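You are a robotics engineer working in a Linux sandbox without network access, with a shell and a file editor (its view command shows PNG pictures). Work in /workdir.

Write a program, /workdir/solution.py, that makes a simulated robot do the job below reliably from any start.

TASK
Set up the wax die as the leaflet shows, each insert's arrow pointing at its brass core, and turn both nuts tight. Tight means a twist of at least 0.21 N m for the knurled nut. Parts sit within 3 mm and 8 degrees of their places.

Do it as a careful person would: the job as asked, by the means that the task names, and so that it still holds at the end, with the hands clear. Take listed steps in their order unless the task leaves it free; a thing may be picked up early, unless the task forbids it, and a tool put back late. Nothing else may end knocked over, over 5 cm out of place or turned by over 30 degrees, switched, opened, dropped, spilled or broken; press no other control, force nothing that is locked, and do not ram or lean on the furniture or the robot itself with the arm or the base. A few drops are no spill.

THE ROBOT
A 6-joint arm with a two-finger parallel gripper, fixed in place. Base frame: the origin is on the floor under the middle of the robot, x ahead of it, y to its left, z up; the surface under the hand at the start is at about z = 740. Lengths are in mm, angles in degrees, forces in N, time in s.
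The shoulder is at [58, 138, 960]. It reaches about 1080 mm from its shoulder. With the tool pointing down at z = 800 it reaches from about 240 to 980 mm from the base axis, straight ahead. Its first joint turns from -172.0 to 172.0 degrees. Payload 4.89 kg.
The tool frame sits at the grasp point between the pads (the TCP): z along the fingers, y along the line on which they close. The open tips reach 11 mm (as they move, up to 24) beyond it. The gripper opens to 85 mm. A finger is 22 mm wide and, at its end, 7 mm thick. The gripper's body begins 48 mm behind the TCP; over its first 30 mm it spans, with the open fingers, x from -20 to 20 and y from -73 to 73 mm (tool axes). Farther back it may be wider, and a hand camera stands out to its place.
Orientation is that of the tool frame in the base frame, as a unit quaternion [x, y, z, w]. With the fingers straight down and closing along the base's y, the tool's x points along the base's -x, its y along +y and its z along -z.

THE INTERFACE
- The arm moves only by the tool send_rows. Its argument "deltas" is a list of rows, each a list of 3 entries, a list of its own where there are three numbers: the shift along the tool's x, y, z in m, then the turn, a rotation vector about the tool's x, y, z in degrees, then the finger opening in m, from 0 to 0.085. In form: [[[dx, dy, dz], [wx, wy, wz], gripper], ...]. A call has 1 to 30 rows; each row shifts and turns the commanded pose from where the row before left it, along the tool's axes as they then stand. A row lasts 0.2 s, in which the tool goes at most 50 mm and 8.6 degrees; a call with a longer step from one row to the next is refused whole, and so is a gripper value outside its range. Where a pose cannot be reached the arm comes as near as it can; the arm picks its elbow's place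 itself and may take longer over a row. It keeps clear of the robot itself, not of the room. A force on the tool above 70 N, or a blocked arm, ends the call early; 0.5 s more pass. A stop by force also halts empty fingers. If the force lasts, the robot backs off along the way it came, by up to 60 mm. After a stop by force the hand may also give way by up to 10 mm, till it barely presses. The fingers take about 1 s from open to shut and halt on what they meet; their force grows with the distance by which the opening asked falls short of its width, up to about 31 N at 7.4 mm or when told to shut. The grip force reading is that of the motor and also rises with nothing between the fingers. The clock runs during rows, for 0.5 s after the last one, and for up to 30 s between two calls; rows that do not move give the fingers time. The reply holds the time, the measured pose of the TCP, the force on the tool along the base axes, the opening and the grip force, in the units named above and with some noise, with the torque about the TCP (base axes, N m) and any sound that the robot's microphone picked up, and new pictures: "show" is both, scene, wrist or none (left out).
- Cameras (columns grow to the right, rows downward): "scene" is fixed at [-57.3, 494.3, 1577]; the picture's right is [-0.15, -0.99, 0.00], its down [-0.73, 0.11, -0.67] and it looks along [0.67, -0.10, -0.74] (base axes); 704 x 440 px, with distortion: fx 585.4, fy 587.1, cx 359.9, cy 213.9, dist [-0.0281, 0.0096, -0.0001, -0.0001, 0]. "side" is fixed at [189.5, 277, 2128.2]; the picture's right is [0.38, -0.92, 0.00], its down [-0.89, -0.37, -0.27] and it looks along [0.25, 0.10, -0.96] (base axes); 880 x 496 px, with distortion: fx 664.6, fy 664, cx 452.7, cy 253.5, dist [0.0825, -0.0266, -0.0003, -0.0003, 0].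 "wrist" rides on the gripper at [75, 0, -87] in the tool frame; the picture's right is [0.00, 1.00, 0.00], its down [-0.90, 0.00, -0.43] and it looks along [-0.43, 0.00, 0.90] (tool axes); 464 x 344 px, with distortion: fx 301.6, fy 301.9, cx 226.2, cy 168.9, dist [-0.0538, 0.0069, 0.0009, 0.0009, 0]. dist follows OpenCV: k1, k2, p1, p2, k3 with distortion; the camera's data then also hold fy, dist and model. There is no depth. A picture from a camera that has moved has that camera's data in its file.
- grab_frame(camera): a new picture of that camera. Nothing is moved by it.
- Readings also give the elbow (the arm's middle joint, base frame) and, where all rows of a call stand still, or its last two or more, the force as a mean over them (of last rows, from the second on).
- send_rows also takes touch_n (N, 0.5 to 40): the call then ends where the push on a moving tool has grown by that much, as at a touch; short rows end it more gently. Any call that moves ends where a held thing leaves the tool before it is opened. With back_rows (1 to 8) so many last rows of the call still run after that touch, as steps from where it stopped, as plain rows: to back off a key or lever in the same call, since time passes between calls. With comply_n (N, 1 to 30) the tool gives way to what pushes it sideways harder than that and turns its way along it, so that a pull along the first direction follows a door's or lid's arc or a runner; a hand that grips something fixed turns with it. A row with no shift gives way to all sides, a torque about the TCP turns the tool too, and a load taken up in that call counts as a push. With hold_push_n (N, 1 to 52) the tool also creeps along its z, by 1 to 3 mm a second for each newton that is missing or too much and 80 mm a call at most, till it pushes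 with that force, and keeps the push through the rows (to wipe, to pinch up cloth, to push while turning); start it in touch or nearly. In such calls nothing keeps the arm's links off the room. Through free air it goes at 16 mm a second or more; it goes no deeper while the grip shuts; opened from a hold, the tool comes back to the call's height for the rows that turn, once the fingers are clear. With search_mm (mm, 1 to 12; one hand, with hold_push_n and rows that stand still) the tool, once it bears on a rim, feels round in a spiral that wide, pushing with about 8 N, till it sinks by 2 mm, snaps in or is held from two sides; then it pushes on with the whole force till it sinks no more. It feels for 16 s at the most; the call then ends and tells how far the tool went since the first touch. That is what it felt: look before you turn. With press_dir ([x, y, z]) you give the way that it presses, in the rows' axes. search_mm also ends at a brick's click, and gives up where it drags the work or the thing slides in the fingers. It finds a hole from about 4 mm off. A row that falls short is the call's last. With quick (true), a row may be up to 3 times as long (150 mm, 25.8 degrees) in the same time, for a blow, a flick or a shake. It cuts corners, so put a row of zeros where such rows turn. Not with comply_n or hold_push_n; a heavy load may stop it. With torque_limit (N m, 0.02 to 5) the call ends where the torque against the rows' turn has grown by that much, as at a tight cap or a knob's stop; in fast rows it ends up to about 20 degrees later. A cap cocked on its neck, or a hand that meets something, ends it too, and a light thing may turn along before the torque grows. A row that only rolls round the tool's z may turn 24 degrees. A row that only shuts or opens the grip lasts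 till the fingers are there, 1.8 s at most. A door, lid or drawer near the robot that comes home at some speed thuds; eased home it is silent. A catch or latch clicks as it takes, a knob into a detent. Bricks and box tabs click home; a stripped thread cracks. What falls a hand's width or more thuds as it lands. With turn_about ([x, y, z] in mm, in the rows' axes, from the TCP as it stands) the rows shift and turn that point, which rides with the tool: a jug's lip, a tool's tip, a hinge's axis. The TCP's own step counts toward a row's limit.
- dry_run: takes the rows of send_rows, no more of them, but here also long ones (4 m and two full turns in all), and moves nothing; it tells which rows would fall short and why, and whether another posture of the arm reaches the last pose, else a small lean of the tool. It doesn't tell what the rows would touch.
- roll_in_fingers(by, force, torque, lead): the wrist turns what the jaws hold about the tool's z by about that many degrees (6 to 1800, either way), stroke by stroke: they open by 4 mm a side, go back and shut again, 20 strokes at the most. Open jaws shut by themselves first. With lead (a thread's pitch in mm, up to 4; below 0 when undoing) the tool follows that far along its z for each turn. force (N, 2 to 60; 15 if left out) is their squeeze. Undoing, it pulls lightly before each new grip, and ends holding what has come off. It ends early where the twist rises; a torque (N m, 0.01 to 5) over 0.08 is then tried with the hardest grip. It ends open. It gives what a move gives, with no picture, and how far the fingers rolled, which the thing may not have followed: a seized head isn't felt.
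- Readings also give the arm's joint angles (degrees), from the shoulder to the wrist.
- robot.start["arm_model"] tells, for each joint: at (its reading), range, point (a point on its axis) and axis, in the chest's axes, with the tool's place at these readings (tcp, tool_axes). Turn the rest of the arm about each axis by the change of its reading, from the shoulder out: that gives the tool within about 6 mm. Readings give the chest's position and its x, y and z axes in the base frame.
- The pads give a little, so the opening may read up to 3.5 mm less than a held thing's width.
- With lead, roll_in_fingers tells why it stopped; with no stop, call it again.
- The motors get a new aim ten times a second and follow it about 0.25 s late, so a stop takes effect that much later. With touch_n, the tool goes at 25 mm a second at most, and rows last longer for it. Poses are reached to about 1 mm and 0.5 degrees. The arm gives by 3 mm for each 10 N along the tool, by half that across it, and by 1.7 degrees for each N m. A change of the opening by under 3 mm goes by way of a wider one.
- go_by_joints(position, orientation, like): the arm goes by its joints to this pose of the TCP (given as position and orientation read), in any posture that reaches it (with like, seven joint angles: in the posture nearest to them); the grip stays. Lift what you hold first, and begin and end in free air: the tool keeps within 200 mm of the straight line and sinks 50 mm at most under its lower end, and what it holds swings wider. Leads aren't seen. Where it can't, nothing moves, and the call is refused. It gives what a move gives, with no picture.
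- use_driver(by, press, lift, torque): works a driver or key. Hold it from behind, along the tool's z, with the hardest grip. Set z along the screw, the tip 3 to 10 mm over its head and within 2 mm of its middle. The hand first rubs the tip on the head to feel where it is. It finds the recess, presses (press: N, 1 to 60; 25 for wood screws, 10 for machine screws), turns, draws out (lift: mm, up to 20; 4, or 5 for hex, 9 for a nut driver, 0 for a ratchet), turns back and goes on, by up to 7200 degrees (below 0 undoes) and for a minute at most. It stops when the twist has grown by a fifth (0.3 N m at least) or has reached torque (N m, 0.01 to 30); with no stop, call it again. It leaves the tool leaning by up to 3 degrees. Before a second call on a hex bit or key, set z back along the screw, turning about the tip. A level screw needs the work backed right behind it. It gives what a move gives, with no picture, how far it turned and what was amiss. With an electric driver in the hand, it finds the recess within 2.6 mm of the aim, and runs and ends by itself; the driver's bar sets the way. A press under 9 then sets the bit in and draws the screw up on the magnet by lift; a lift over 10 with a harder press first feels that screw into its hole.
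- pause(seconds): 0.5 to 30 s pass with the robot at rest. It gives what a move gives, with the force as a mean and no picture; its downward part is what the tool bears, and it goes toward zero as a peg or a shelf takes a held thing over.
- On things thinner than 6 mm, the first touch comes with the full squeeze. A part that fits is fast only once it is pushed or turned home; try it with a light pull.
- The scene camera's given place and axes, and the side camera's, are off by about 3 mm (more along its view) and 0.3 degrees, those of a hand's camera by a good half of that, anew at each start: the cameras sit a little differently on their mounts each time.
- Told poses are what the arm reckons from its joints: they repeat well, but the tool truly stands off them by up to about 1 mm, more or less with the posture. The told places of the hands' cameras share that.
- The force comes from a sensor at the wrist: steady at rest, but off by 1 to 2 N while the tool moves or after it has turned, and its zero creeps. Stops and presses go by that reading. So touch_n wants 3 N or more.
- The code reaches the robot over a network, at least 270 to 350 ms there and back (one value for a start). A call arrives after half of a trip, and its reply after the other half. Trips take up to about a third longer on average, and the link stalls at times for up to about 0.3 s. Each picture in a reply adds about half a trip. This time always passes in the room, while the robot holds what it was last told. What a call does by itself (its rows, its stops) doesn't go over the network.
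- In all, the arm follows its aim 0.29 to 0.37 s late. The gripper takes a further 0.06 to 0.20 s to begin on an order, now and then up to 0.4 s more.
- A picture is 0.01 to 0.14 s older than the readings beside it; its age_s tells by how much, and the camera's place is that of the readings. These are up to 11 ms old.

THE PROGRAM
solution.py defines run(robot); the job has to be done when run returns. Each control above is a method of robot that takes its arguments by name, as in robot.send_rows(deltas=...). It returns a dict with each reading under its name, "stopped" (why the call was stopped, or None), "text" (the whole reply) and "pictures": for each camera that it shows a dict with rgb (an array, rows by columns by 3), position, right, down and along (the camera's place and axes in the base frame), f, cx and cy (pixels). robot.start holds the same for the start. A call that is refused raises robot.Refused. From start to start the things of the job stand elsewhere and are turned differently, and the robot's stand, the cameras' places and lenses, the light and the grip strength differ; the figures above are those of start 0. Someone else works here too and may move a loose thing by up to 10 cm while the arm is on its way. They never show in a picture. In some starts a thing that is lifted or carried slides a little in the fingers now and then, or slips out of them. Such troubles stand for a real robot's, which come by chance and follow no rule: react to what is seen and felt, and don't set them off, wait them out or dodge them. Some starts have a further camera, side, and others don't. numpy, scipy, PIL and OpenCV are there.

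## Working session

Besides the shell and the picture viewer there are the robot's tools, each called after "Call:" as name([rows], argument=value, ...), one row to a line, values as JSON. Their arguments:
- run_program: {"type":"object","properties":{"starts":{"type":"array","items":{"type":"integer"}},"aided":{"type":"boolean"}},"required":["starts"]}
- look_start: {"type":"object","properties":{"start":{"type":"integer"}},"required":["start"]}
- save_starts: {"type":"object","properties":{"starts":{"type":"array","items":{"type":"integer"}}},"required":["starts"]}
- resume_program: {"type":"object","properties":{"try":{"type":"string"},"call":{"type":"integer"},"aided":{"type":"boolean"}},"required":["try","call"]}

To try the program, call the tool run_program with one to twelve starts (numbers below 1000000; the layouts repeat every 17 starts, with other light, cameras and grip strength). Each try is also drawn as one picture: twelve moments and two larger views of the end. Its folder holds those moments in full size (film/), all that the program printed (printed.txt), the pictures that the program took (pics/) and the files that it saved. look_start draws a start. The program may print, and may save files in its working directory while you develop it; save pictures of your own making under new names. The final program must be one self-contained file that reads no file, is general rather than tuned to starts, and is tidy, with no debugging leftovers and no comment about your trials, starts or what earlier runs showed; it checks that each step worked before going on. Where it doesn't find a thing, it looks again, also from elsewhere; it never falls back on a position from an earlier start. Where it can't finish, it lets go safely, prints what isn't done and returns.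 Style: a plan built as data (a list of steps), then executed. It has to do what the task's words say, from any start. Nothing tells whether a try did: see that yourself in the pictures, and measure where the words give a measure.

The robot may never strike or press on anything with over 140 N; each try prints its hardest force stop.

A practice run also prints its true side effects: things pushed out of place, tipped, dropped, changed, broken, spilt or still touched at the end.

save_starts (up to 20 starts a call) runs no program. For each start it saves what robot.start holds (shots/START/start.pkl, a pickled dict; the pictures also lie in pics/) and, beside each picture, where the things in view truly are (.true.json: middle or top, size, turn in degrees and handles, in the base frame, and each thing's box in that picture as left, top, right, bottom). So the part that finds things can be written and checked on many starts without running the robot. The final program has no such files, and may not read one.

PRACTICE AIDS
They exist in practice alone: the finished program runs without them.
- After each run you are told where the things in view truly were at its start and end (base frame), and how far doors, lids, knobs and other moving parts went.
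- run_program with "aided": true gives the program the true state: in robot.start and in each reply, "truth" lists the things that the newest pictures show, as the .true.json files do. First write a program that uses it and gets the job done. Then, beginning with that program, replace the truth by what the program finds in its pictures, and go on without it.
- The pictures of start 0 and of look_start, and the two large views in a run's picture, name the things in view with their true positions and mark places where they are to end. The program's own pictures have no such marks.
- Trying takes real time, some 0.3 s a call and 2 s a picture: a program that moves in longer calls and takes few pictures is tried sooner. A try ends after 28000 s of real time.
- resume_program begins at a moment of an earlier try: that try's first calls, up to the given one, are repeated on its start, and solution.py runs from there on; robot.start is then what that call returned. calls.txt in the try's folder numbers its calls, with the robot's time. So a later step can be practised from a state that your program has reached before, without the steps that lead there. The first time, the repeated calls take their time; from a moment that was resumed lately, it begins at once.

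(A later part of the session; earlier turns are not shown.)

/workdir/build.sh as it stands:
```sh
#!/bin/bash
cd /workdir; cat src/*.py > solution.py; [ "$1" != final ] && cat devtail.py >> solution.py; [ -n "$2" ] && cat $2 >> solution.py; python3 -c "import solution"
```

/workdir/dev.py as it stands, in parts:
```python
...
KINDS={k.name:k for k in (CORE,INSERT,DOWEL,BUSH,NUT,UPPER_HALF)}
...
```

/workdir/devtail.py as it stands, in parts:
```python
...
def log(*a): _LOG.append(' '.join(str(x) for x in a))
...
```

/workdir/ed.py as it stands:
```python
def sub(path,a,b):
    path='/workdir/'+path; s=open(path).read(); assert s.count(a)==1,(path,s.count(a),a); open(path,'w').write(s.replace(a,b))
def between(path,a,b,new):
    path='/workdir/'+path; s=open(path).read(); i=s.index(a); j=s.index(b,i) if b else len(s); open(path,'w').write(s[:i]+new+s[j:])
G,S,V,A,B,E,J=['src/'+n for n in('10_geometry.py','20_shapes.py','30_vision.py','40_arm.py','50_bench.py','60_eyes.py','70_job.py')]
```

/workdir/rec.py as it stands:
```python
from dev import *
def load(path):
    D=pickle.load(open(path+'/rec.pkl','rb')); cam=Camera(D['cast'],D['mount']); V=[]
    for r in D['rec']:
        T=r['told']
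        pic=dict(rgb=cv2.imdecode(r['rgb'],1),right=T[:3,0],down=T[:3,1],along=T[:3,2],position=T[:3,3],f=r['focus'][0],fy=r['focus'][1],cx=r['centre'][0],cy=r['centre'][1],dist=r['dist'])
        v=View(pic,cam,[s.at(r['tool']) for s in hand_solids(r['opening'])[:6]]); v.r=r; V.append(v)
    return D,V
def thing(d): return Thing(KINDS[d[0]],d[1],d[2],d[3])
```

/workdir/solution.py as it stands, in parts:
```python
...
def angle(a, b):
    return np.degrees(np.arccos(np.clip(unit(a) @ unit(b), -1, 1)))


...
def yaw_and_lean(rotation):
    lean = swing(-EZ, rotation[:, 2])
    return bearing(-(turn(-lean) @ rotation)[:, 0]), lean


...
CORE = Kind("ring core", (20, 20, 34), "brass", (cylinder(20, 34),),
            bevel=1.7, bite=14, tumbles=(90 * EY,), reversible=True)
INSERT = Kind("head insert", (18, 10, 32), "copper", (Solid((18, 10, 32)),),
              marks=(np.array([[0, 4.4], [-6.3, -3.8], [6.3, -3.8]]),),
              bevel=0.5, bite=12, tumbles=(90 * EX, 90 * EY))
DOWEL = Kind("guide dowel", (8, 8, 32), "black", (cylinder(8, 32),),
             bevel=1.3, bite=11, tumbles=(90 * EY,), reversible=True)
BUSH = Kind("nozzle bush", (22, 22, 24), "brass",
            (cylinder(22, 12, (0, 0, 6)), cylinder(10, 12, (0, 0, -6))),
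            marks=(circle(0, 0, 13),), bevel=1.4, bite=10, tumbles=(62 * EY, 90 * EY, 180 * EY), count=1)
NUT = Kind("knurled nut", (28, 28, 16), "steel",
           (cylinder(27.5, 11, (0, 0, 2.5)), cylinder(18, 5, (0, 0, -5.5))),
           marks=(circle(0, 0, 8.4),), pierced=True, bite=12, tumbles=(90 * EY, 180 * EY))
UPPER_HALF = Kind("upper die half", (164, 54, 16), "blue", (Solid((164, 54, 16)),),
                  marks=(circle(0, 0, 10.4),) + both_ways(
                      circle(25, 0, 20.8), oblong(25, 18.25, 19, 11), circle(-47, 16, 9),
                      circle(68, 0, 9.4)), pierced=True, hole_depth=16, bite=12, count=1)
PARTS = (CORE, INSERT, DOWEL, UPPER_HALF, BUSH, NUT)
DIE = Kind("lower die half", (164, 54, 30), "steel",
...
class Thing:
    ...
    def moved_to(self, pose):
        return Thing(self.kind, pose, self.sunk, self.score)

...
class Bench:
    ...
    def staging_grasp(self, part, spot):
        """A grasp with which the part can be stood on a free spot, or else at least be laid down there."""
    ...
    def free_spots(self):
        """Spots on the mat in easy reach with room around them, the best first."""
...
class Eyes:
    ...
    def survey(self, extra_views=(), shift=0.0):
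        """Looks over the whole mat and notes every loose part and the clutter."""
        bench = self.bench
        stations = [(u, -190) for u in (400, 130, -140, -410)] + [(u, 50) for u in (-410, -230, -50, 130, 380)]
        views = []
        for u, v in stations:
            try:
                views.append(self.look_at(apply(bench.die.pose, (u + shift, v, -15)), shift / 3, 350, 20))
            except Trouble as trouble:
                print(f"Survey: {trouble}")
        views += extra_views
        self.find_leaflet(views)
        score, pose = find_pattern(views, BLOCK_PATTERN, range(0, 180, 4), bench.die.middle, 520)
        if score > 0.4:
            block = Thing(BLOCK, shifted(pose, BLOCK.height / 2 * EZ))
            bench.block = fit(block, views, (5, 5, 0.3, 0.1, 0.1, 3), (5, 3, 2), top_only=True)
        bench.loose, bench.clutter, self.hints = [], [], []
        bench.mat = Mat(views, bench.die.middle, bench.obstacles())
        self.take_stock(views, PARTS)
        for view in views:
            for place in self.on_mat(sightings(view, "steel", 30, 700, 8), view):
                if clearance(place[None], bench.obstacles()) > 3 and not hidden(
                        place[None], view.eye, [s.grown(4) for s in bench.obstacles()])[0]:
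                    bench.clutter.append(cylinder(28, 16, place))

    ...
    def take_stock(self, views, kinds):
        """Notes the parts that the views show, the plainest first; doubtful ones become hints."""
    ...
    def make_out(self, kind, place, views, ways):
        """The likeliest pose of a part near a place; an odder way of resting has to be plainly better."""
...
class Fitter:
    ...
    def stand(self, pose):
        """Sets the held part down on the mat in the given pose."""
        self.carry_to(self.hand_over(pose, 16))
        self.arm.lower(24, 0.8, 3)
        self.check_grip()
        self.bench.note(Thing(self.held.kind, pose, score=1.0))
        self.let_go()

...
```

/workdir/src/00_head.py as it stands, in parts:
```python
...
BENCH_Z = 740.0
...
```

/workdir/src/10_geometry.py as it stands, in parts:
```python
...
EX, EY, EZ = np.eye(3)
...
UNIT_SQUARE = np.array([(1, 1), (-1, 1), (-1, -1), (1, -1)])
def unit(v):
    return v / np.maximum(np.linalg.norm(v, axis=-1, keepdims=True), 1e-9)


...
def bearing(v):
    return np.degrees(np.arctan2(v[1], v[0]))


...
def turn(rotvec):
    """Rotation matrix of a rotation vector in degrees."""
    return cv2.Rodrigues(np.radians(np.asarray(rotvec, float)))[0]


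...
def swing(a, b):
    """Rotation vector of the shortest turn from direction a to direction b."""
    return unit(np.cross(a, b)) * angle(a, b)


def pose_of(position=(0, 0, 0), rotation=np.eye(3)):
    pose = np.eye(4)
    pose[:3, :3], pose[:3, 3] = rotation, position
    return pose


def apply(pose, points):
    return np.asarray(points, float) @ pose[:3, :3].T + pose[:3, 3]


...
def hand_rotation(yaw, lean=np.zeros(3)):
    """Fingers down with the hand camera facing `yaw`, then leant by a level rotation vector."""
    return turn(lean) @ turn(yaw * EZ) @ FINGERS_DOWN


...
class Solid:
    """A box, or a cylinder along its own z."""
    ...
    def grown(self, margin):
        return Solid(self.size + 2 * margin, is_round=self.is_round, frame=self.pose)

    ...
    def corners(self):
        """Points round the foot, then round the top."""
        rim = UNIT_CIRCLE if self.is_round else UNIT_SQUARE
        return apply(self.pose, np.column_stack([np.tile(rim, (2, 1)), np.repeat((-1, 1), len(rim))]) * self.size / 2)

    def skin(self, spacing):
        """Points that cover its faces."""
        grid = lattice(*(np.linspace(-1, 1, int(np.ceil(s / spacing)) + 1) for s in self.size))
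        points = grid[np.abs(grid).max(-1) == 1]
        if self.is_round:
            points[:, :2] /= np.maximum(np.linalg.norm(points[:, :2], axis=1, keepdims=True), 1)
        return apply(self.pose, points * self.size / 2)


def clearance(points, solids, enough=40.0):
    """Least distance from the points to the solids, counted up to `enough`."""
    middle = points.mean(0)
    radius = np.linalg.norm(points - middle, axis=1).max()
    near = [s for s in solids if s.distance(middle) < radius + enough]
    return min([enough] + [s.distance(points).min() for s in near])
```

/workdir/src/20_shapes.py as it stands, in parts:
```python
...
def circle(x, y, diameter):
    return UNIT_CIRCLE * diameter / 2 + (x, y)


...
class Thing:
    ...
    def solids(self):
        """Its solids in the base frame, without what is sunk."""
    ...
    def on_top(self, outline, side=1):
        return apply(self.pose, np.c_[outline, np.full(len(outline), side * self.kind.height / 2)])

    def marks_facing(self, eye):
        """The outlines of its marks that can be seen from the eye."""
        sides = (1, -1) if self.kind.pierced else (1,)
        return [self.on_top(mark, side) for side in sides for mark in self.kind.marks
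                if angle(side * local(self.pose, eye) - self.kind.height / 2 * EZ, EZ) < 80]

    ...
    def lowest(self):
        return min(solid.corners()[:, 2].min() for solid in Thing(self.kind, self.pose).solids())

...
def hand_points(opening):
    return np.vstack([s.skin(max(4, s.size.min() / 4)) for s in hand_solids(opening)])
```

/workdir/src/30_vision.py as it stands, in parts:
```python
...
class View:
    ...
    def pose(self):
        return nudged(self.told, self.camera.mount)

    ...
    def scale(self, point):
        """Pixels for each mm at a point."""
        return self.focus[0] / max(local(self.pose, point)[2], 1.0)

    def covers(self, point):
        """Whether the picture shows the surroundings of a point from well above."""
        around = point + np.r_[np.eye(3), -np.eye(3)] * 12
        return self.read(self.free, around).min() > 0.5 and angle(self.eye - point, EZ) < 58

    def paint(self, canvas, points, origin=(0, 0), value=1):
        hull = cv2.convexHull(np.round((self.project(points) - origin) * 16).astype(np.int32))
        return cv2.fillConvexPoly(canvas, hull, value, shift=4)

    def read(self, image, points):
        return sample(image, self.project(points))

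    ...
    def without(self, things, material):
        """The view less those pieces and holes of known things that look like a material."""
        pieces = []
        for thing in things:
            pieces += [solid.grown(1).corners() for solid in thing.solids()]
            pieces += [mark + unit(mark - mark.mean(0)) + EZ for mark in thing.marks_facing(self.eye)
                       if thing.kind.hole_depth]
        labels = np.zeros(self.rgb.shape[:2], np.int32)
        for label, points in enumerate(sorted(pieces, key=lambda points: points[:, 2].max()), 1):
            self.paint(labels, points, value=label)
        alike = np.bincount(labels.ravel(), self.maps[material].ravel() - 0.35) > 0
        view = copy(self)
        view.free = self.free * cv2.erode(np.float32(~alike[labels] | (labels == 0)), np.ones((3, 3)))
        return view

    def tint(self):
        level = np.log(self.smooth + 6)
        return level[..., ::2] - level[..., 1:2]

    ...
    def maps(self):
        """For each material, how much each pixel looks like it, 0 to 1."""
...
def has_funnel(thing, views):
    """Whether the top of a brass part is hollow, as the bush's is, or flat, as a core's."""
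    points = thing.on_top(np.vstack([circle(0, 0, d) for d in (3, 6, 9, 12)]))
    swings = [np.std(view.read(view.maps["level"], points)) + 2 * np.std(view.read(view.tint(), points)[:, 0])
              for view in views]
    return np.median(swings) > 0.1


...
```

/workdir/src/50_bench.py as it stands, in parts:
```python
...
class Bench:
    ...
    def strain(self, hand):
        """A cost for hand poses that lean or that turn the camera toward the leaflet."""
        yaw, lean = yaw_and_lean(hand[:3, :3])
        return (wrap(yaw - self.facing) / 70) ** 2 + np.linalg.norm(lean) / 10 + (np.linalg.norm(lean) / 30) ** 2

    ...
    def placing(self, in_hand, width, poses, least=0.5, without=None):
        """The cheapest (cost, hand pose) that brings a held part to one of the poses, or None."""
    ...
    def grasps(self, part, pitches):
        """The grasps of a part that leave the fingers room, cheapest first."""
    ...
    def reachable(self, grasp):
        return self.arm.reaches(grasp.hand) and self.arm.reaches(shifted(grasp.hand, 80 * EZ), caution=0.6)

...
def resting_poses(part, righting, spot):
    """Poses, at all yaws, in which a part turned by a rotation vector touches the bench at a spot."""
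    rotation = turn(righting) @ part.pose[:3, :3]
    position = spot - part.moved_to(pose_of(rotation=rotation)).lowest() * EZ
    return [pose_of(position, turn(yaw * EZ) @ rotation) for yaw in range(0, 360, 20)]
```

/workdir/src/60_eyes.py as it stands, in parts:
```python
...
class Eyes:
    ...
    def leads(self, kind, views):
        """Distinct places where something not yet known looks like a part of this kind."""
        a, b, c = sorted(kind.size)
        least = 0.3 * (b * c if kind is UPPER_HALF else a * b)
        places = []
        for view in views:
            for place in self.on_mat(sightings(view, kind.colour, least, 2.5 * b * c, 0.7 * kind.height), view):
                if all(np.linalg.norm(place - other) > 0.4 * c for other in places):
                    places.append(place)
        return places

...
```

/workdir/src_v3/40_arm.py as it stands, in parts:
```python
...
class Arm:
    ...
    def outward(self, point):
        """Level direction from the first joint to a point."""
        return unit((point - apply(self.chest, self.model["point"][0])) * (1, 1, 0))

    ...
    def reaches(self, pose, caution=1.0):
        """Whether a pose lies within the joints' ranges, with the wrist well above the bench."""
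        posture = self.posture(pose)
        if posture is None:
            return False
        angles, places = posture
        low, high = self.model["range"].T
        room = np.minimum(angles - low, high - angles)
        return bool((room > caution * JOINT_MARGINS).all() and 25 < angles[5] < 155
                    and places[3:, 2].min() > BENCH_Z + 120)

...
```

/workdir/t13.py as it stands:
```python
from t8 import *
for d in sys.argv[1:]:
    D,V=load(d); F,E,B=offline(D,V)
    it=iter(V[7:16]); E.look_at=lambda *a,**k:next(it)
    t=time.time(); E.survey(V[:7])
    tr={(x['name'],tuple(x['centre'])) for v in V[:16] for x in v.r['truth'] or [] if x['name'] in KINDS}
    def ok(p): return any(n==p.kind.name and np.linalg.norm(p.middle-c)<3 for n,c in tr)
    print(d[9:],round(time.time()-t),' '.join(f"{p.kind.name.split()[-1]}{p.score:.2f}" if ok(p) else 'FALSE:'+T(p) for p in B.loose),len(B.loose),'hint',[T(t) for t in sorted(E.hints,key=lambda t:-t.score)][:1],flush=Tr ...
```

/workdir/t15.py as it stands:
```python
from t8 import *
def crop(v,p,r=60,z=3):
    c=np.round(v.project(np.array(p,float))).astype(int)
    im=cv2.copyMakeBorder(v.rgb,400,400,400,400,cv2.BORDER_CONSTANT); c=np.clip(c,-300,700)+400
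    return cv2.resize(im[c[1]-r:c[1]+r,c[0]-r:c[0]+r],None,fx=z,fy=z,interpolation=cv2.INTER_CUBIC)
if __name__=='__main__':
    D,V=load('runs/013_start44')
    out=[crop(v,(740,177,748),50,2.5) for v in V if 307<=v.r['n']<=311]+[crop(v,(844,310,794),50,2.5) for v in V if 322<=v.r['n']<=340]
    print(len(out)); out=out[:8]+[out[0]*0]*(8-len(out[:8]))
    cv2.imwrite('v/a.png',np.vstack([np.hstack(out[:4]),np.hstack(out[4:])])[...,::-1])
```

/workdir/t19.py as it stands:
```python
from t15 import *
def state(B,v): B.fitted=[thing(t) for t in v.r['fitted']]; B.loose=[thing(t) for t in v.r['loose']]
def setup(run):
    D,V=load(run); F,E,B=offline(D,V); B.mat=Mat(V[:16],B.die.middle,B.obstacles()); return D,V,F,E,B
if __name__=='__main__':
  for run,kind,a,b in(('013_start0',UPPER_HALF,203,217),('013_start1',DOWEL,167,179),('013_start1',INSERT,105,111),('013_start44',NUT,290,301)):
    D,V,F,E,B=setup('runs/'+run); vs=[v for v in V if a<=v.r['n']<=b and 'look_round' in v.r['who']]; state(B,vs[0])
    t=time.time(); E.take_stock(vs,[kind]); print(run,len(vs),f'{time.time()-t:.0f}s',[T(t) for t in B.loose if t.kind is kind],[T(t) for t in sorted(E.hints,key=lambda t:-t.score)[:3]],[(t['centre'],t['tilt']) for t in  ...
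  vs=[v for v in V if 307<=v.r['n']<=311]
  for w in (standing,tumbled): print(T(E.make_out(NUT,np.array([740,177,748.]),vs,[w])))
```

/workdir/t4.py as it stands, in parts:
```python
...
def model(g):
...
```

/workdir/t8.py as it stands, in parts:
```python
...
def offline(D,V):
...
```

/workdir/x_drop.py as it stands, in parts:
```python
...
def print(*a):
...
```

View /workdir/v/a.png

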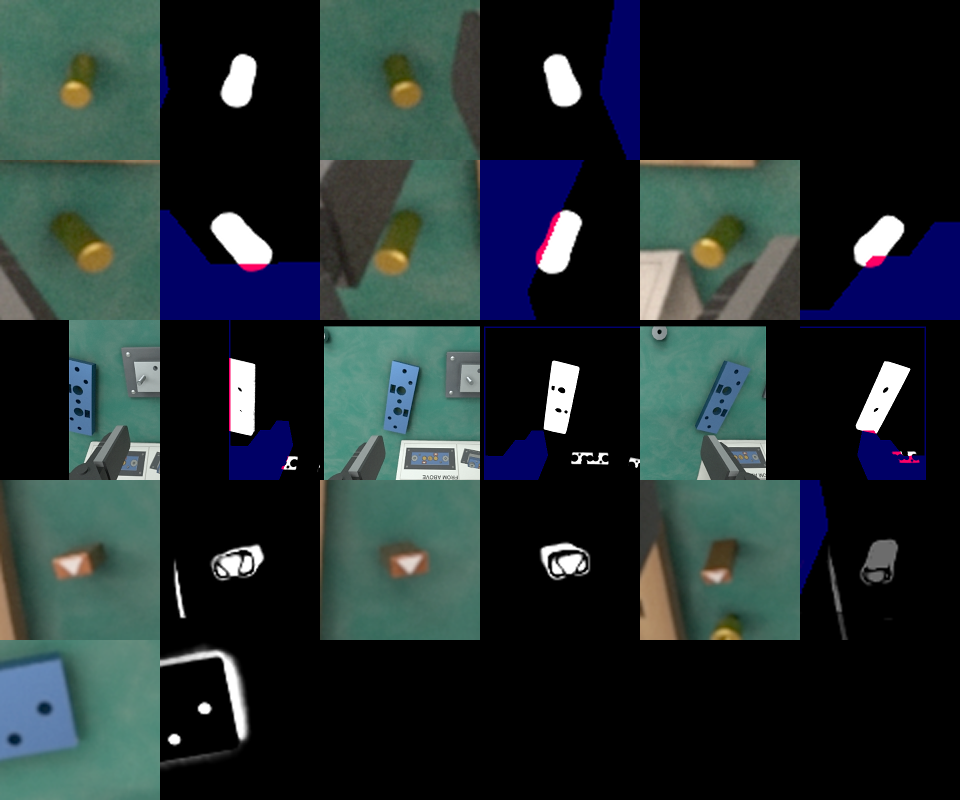

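```bash
cd /workdir && cat > e22.py <<'E'
from ed import *
sub(E,"> 0.4 * c for other","> 14 for other")
between(V,"        pieces = []\n        for thing in things:","        alike =",'''        pieces = [piece for thing in things for piece in thing.pieces(self.eye)]
        labels = np.zeros(self.rgb.shape[:2], np.int32)
        for label, points in enumerate(sorted(pieces, key=lambda points: points[:, 2].max()), 1):
            self.paint(labels, points, value=label)
''')
sub(S,'''    def skin(self, spacing):''','''    def pieces(self, eye):
        """Corners of the patches that each look even: tops, holes, and flanks with the shade at their feet."""
        holes = self.marks_facing(eye) if self.kind.hole_depth else []
        result = [hole + unit(hole - hole.mean(0)) + 1.5 * EZ for hole in holes]
        for solid in self.solids():
            foot, top = np.split(solid.grown(1).corners(), 2)
            if solid.size[0] < 100:
                result.append(np.r_[foot, top])
                continue
            shade = foot + 6 * UNIT_SQUARE @ solid.pose[:3, :2].T
            result += [np.r_[shade[[i - 1, i]], foot[[i - 1, i]], top[[i - 1, i]] - 0.1 * EZ] for i in range(4)] + [top]
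        return result

    def skin(self, spacing):''')
between(V,'''    points = thing.on_top(np.vstack([circle(0, 0, d) for d in (3, 6, 9, 12)]))''','''    return np.median(swings)''','''    swings = []
    for view in views:
        widest = np.clip(16 - 8 / view.scale(thing.middle), 6, 12)
        points = thing.on_top(np.vstack([circle(0, 0, share * widest) for share in (0.25, 0.5, 0.75, 1)]))
        swings.append(np.std(view.read(view.maps["level"], points)) + 2 * np.std(view.read(view.tint(), points)[:, 0]))
''')
E
python3 e22.py; sed -i "s/^def load(path):/def load(path,keep=None):/; s/    for r in D\['rec'\]:/    for r in D['rec'][:keep]:/" rec.py; sed -i 's/D,V=load(d)/D,V=load(d,16)/' t13.py
cat > t22.py <<'E'
from t8 import *
res={}
for d in sorted(glob.glob('runs/01[03]_start*')):
    D,V=load(d,16)
    tr={(x['name'],tuple(x['centre'])) for v in V for x in v.r['truth'] or [] if x['name'] in('ring core','nozzle bush')}
    for n,c in tr:
        c=np.array(c); seen=sorted([v for v in V if v.covers(c)],key=lambda v:-v.scale(c))[:3]
        res.setdefault(n,[]).append(int(has_funnel(Thing(KINDS[n],pose_of(c)),seen)))
print(res)
E
export OMP_NUM_THREADS=1; python3 t22.py & python3 t13.py runs/013_start{3,14,0,1}; wait
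```

```text
{'nozzle bush': [1, 1, 1, 1, 1, 1, 1, 1, 1, 1, 1, 1, 1, 1, 1, 1, 1, 1, 1, 1, 1, 1, 1, 1], 'ring core': [0, 0, 0, 0, 0, 0, 0, 0, 0, 0, 0, 0, 0, 0, 0, 0, 0, 0, 0, 0, 0, 0, 0, 0, 0, 0, 0, 0, 0, 0, 0, 0, 0, 0, 0, 0, 0, 0, 0, 0, 0, 0, 0, 0, 0, 0, 0, 0]}
start3 46 bush0.92 nut0.91 half0.90 insert0.88 core0.87 dowel0.85 nut0.85 core0.77 dowel0.73 insert0.59 10 hint ['nut[439.5 848.5 747.1] t0 s0.41']
start14 64 half1.00 nut0.95 bush0.94 core0.85 core0.85 dowel0.82 dowel0.79 insert0.75 nut0.73 insert0.63 10 hint ['nut[262.7 813.3 746.9] t0 s0.41']
start0 52 nut0.96 half0.93 bush0.89 nut0.84 insert0.82 dowel0.77 core0.74 core0.72 insert0.71 dowel0.71 10 hint ['dowel[396.4 392.  756. ] t0 s0.59']
start1 99 bush0.95 half0.95 nut0.89 core0.88 nut0.88 dowel0.85 core0.85 dowel0.82 insert0.82 insert0.72 10 hint ['nut[334.2 742.2 747.5] t0 s0.42']
```

```bash
cd /workdir && python3 - <<'E'
from ed import *
sub(E,"        self.take_stock(views, PARTS)\n","        self.take_stock(views, [UPPER_HALF])\n        self.take_stock(views, SMALL_PARTS)\n")
sub(S,"PARTS = (CORE, INSERT, DOWEL, UPPER_HALF, BUSH, NUT)","SMALL_PARTS = (CORE, INSERT, DOWEL, BUSH, NUT)")
E
grep -n "fixtures\|floors()\|shows_top\|recognise" src/*.py devtail.py; ./build.sh dev x_drop.py; python3 -m pyflakes solution.py 2>&1 | head; cat > t23.py <<'E'
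from t19 import *
D,V,F,E,B=setup('runs/013_start44')
ins=[v for v in V if 'inspect' in v.r['who']]
import re
L=[l for l in open('runs/013_start44/log.txt') if l.startswith(' inspect')]
prev=0
for l in L[:22]:
    n=int(re.search(r'#(\d+)',l).group(1)); vs=[v for v in ins if prev<v.r['n']<=n]; prev=n
    name,p=re.search(r'#\d+ (\w+)\[(.*?)\]',l).groups(); kind=[k for k in KINDS.values() if k.name.endswith(name)][0]
    state(B,vs[0]); t=time.time(); f=E.make_out(kind,np.array(p.split(),float),vs,(standing,tumbled,askew)); print(T(f),f'{time.time()-t:.0f}s',l.split('->')[1][:52])
    if f.tilt>170:
        t=time.time(); g=B.staging_grasp(f,B.free_spots()[0]); print('stage',time.time()-t,g and (yaw_and_lean(g.hand[:3,:3]),g.cost,angle(g.stand[:3,2],EZ)))
        f=f.moved_to(g.stand);t=time.time(); g=B.staging_grasp(f,B.free_spots()[3]); print('stage',time.time()-t,g and (yaw_and_lean(g.hand[:3,:3]),g.cost,angle(g.stand[:3,2],EZ)))
E
python3 t23.py
```

```text
src/50_bench.py:6:BELIEVED = 0.42             # score from which a part counts as recognised
python3.13: No module named pyflakes
core[794.1 524.6 756.3] t0 s0.77 0s  core[794.1 524.6 756.3] t0.0 y0.0 s0.77 TRUE-est [-
core[798.9 695.  756.9] t0 s0.80 0s  core[798.9 695.  756.9] t0.0 y0.0 s0.80 TRUE-est [ 
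core[476.2 381.  756.4] t0 s0.71 1s  core[476.2 381.  756.4] t0.1 y0.0 s0.70 TRUE-est [-
insert[803.  455.6 755.9] t0 s0.78 1s  insert[803.  455.6 755.9] t0.1 y-127.5 s0.78 TRUE-e
insert[554.7 581.9 755.9] t0 s0.79 1s  insert[554.7 581.9 755.9] t0.1 y-110.6 s0.79 TRUE-e
dowel[648.  425.8 755.4] t0 s0.77 0s  dowel[648.  425.8 755.4] t0.1 y0.0 s0.76 TRUE-est [
dowel[746.9 215.1 755.7] t0 s0.86 0s  dowel[746.9 215.1 755.7] t0.0 y0.0 s0.86 TRUE-est [
half[617.6 276.9 747.8] t0 s1.00 4s  half[617.6 276.9 747.8] t0.1 y53.9 s1.00 TRUE-est [
bush[842.9 436.3 751.8] t0 s0.94 0s  bush[842.9 436.3 751.8] t0.0 y0.0 s0.94 TRUE-est [ 
nut[785.6  25.5 747.4] t0 s0.81 0s  nut[785.6  25.5 747.4] t0.0 y-0.0 s0.83 TRUE-est [-
nut[782.6  38.1 747.9] t0 s0.82 0s  nut[782.6  38.2 747.8] t0.0 y-0.0 s0.83 TRUE-est [-
nut[1058.2  122.2  747.8] t0 s0.98 0s  nut[1058.1  122.2  747.8] t0.1 y0.0 s1.00 TRUE-est 
nut[740.4 177.3 747.7] t180 s0.73 2s  nut[740.4 177.3 747.6] t0.0 y-0.0 s0.45 TRUE-est [-
stage 14.661691427230835 NoneTraceback (most recent call last):
  File "/workdir/t23.py", line 13, in <module>
    f=f.moved_to(g.stand);t=time.time(); g=B.staging_grasp(f,B.free_spots()[3]); print('stage',time.time()-t,g and (yaw_and_lean(g.hand[:3,:3]),g.cost,angle(g.stand[:3,2],EZ)))
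                 ^^^^^^^
AttributeError: 'NoneType' object has no attribute 'stand'
```

```bash
cd /workdir && sed -i 's/t=time.time(); g=B.staging/B.loose=[x for x in B.loose if x.kind is not NUT]; B.note(f); t=time.time(); g=B.staging/; s/for l in L\[:22\]:/prev=280\nfor l in L[12:26]:/' t23.py && python3 t23.py
```

```text
Still running in the background as job /tmp/bash_jobs.1000/4535d0f07164 (pid 4257).
```

```bash
cat /tmp/bash_jobs.1000/4535d0f07164/std*; kill -- -$(cat /tmp/bash_jobs.1000/4535d0f07164/pid); cd /workdir; cat > t24.py <<'E'
from t19 import *
D,V=load('runs/013_start44',16); F,E,B=offline(D,V)
for kind,tum in((NUT,180*EX),(NUT,90*EX),(INSERT,90*EX),(BUSH,180*EX)):
    th=Thing(kind,pose_of((740,177,0),turn(tum))); th.pose[2,3]=740-th.lowest()
    t=time.time(); gs=B.grasps(th,range(-60,61,10)); print(kind.name,len(gs),time.time()-t,sorted({round(np.linalg.norm(yaw_and_lean(g.hand[:3,:3])[1])) for g in gs}),flush=True)
    if len(sys.argv)>1:
        t=time.time(); g=B.staging_grasp(th,np.array([600,200,740.])); print(time.time()-t,g and (yaw_and_lean(g.hand[:3,:3]),g.cost,angle(g.stand[:3,2],EZ)),flush=True)
E
timeout 300 python3 t24.py 1
```

```text
knurled nut 781 3.601773262023926 [0, 10, 20, 30, 40, 50, 60]
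69.429612159729 ((np.float64(29.999999999999996), array([-0., -0.,  0.])), np.float64(46.15089852781915), np.float64(180.0))
knurled nut 352 1.3680148124694824 [0, 10, 20, 30, 40, 50, 60]
24.085118055343628 ((np.float64(90.0), array([40., -0.,  0.])), np.float64(19.77453450101248), np.float64(0.0))
head insert 140 0.45566773414611816 [0, 10, 20, 30, 40, 50, 60]
9.546086311340332 ((np.float64(90.0), array([40., -0.,  0.])), np.float64(20.18842301456975), np.float64(0.0))
nozzle bush 781 2.946150302886963 [0, 10, 20, 30, 40, 50, 60]
69.20326685905457 ((np.float64(29.999999999999996), array([-0., -0.,  0.])), np.float64(44.85089852781908), np.float64(180.0))
```

```bash
cd /workdir; cat > t25.py <<'E'
from t19 import *
D,V=load('runs/013_start44',16); F,E,B=offline(D,V)
for kind,tum in((NUT,180*EX),(BUSH,180*EX)):
    th=Thing(kind,pose_of((740,177,0),turn(tum))); th.pose[2,3]=740-th.lowest()
    gs=B.grasps(th,range(-60,61,10)); res={}
    for g in gs:
        ih=inv(g.hand)@g.part.pose; ac=np.cross(g.hand[:3,1],EZ)
        for aim in(ac,-ac):
            h=resting_poses(g.part,swing(g.part.pose[:3,2],aim),np.array([600,200,740.]))[0]@inv(ih)
            k=(round(angle(g.hand[:3,2],-EZ)),round(angle(h[:3,2],-EZ))); res[k]=max(res.get(k,-99),round(apply(h,hand_points(g.width))[:,2].min()-740,1))
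    print({k:float(v) for k,v in res.items()})
E
timeout 300 python3 t25.py 1
```

```text
{(0, 90): -36.2, (10, 100): -86.2, (10, 80): -10.2, (20, 70): 2.8, (20, 110): -99.0, (30, 60): 3.3, (30, 120): -99.0, (40, 50): 3.7, (40, 130): -99.0, (50, 40): 4.1, (50, 140): -99.0, (60, 30): 5.3, (60, 150): -99.0}
{(0, 90): -39.0, (10, 100): -90.6, (10, 80): -13.0, (20, 70): 0.0, (20, 110): -99.0, (30, 60): 0.6, (30, 120): -99.0, (40, 50): 1.4, (40, 130): -99.0, (50, 40): 2.0, (50, 140): -99.0, (60, 30): 3.1, (60, 150): -99.0}
```

```bash
cd /workdir; sed -n '/def placing/,/def grasps/p;/def staging_grasp/,/def free_spots/p' src/50_bench.py; cat >> t25.py <<'E'
    g=[g for g in gs if round(angle(g.hand[:3,2],-EZ))==50]; print([round(x.cost) for x in g][:20],[B.reachable(x) for x in g[:20]])
    for x in g[:60:3]:
        ih=inv(x.hand)@x.part.pose; ac=np.cross(x.hand[:3,1],EZ)
        r=B.placing(ih,x.width,[p for aim in (ac,-ac) for p in resting_poses(x.part,swing(x.part.pose[:3,2],aim),np.array([600,200,740.]))]); print(r and round(r[0]),end=' ')
E
timeout 300 python3 t25.py 1 | grep -v "^{"
```

```text
    def placing(self, in_hand, width, poses, least=0.5, without=None):
        """The cheapest (cost, hand pose) that brings a held part to one of the poses, or None."""
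        obstacles = self.obstacles(without) + [Solid((5000, 5000, 20), (0, 0, BENCH_Z - 10))]
        points = np.vstack([hand_points(width), hand_points(width + 5)])
        options = []
        for pose in poses:
            hand = pose @ inv(in_hand)
            room = clearance(apply(hand, points), obstacles, 4) if angle(hand[:3, 2], -EZ) < 65 else least
            if room > least:
                options.append((self.strain(hand) + 3 * (4 - room), hand))
        options.sort(key=lambda option: option[0])
        return next((o for o in options if self.arm.reaches(o[1]) and self.arm.reaches(shifted(o[1], 80 * EZ))), None)

    def grasps(self, part, pitches):
    def staging_grasp(self, part, spot):
        """A grasp with which the part can be stood on a free spot, or else at least be laid down there."""
        best = None
        for grasp in self.grasps(part, range(-60, 61, 10)):
            if best and (grasp.cost >= best.cost or part.tilt < 12):
                break
            if not self.reachable(grasp):
                continue
            held, in_hand = grasp.part, inv(grasp.hand) @ grasp.part.pose
            axis, across = held.pose[:3, 2], np.cross(grasp.hand[:3, 1], EZ)
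            aims = [EZ] if held.tilt < 135 else [across, -across]
            for aims, penalty in ((aims, 0), ([axis], 40)):
                poses = [pose for aim in aims for pose in resting_poses(held, swing(axis, aim), spot)]
                placing = self.placing(in_hand, grasp.width, poses, without=part)
                if placing:
                    grasp.cost, grasp.stand = grasp.cost + placing[0] + penalty, placing[1] @ in_hand
                    best = grasp if best is None or grasp.cost < best.cost else best
                    break
        return best

    def free_spots(self):
[13, 13, 13, 13, 13, 13, 14, 14, 14, 14, 15, 15, 15, 15, 15, 15, 15, 15, 15, 15] [False, False, False, False, False, False, False, False, False, False, False, False, False, False, False, False, False, False, False, False]
None None None None None 12 None None 14 None 12 14 None 6 12 14 6 None None 12 {(0, 90): -39.0, (10, 100): -90.6, (10, 80): -13.0, (20, 70): 0.0, (20, 110): -99.0, (30, 60): 0.6, (30, 120): -99.0, (40, 50): 1.4, (40, 130): -99.0, (50, 40): 2.0, (50, 140): -99.0, (60, 30): 3.1, (60, 150): -99.0}
[13, 13, 13, 13, 13, 13, 14, 14, 14, 14, 14, 14, 15, 15, 15, 15, 15, 15, 15, 15] [False, False, False, False, False, False, False, False, False, False, False, False, False, False, False, False, False, False, False, False]
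None None None None None None None None None None None None None 12 None None None None None None 
```

```bash
cd /workdir; cat > t25.py <<'E'
from t19 import *
D,V=load('runs/013_start44',16); F,E,B=offline(D,V); A=F.arm
print(A.model['range'].tolist())
for p in((470,286),(600,200),(740,177),(900,300)):
    p=np.array([*p,765.]); o=A.outward(p); row=[]
    for d in range(0,360,30):
        f=turn(d*EZ)@o  # fingers point this way
        row.append(max([l for l in range(0,71,5) if A.reaches(pose_of(p,hand_rotation(bearing(f),np.cross(f,EZ)*l)))] or [-1]))
    print(p,row)
th=Thing(NUT,pose_of((740,177,748),turn(180*EX)))
gs=B.grasps(th,[-40,40,50,-50]); print(len(gs))
n=0
for x in gs:
    if B.reachable(x):
        ih=inv(x.hand)@x.part.pose; ac=np.cross(x.hand[:3,1],EZ)
        r=B.placing(ih,x.width,[p for aim in (ac,-ac) for p in resting_poses(x.part,swing(x.part.pose[:3,2],aim),np.array([600,200,740.]))]); 
        if r: print([np.round(y) for y in yaw_and_lean(x.hand[:3,:3])],round(x.cost),round(r[0]),ih[:3,3]); n+=1
        if n>5: break
E
timeout 300 python3 t25.py
```

```text
[[-170.0, 170.0], [-95.0, 112.0], [0.0, 0.0], [2.0, 164.0], [-66.0, 273.0], [-170.0, 170.0], [-175.0, 175.0]]
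[470. 286. 765.] [45, 45, 45, 45, 45, -1, 0, 45, 45, 45, 45, 45]
[600. 200. 765.] [45, 45, 45, 45, 45, 10, -1, 45, 45, 45, 45, 45]
[740. 177. 765.] [45, 45, 45, 45, 45, 25, -1, 45, 45, 45, 45, 45]
[900. 300. 765.] [45, 45, 45, 45, 10, 5, -1, 5, 10, 45, 45, 45]
210
```

```bash
cd /workdir; python3 - <<'E'
from ed import *
sub(A,"places[3:, 2].min() > BENCH_Z + 120","places[3:-1, 2].min() > BENCH_Z + 120")
between(B,'''        obstacles = self.obstacles(without) + [Solid((5000, 5000, 20)''','''        options.sort(key''','''        points = np.vstack([hand_points(width), hand_points(width + 5)])
        hands = [pose @ inv(in_hand) for pose in poses]
        gaps = [(points @ hand[2, :3]).min() + hand[2, 3] - BENCH_Z for hand in hands]
        obstacles = self.obstacles(without) if max(gaps) > least else []
        options = []
        for hand, gap in zip(hands, gaps):
            if gap > least and angle(hand[:3, 2], -EZ) < 56:
                room = clearance(apply(hand, points), obstacles, min(gap, 4))
                options += [(self.strain(hand) + 3 * (4 - room), hand)] if room > least else []
''')
sub(B,"self.grasps(part, range(-60, 61, 10))","self.grasps(part, range(-54, 55, 9))")
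E
timeout 300 python3 t25.py | sed -n 2,5p;  timeout 300 python3 t24.py 1; sed -i 's/if f.tilt>170:/if 0:/' t23.py; timeout 250 python3 t23.py
```

```text
[470. 286. 765.] [45, 50, 65, 70, 60, -1, 0, 60, 70, 65, 50, 45]
[600. 200. 765.] [45, 50, 65, 70, 65, 10, -1, 60, 70, 65, 50, 45]
[740. 177. 765.] [45, 50, 65, 70, 65, 25, -1, 55, 70, 65, 50, 45]
[900. 300. 765.] [45, 45, 60, 45, 10, 5, -1, 5, 10, 55, 50, 45]
knurled nut 781 4.501378059387207 [0, 10, 20, 30, 40, 50, 60]
63.11718440055847 ((np.float64(60.00000000000001), array([-46.77,  27.  ,   0.  ])), np.float64(22.105048794552058), np.float64(89.99999999999997))
knurled nut 352 1.6824548244476318 [0, 10, 20, 30, 40, 50, 60]
32.43929648399353 ((np.float64(90.0), array([45., -0.,  0.])), np.float64(18.018978945456926), np.float64(0.0))
head insert 140 0.9695694446563721 [0, 10, 20, 30, 40, 50, 60]
11.801359415054321 ((np.float64(90.0), array([45., -0.,  0.])), np.float64(20.1987017413926), np.float64(0.0))
nozzle bush 781 2.9082741737365723 [0, 10, 20, 30, 40, 50, 60]
68.9776349067688 ((np.float64(60.00000000000001), array([-46.77,  27.  ,   0.  ])), np.float64(26.92774088841178), np.float64(89.99999999999997))
nut[740.4 177.3 747.7] t180 s0.73 1s  nut[740.4 177.3 747.6] t0.0 y-0.0 s0.45 TRUE-est [-
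nut[508.4 780.7 747.9] t180 s0.35 1s  None TRUE-est [ 236.1 -372.9   46.4] t0 y169.0

nut[550.6 656.  748. ] t180 s0.32 2s  None TRUE-est [ 195.2 -248.2   46.4] t0 y169.0

nut[462.4 737.  748. ] t180 s0.25 1s  None TRUE-est [ 284.  -327.9   47.4] t0 y169.0

nut[437.7 628.1 747.9] t180 s0.32 1s  None TRUE-est [ 307.5 -220.6   45.2] t0 y169.0

nut[522.7 713.6 747.9] t180 s0.22 1s  None TRUE-est [ 223.6 -305.    45.7] t0 y169.0

nut[566.7 752.6 748.1] t0 s0.11 1s  None TRUE-est [ 182.6 -344.4   46.7] t0 y169.0

nut[508.3 780.5 748. ] t180 s0.37 2s  None TRUE-est [ 239.3 -372.    39.9] t0 y169.0

nut[550.5 655.8 747.9] t180 s0.33 2s  None TRUE-est [ 195.  -249.2   41.3] t0 y169.0

nut[1027.9  346.3  753.7] t90 s0.14 3s  None TRUE-est [-168.   -60.4   41.7] t180 y50.0

nut[437.9 629.  748.1] t180 s0.32 2s  None TRUE-est [ 307.7 -220.    41. ] t0 y169.0

nut[976.7 404.3 753.6] t90 s0.13 3s  None TRUE-est [-114.1 -118.4   38.7] t180 y50.0

nut[462.7 737.3 748. ] t180 s0.24 2s  None TRUE-est [ 284.3 -327.7   47.2] t0 y169.0

nut[438.2 629.4 748. ] t180 s0.33 3s  None TRUE-est [ 305.7 -219.2   40. ] t0 y169.0
```

```bash
cd /workdir; ./build.sh dev x_drop.py
```

```text
(no output)
```

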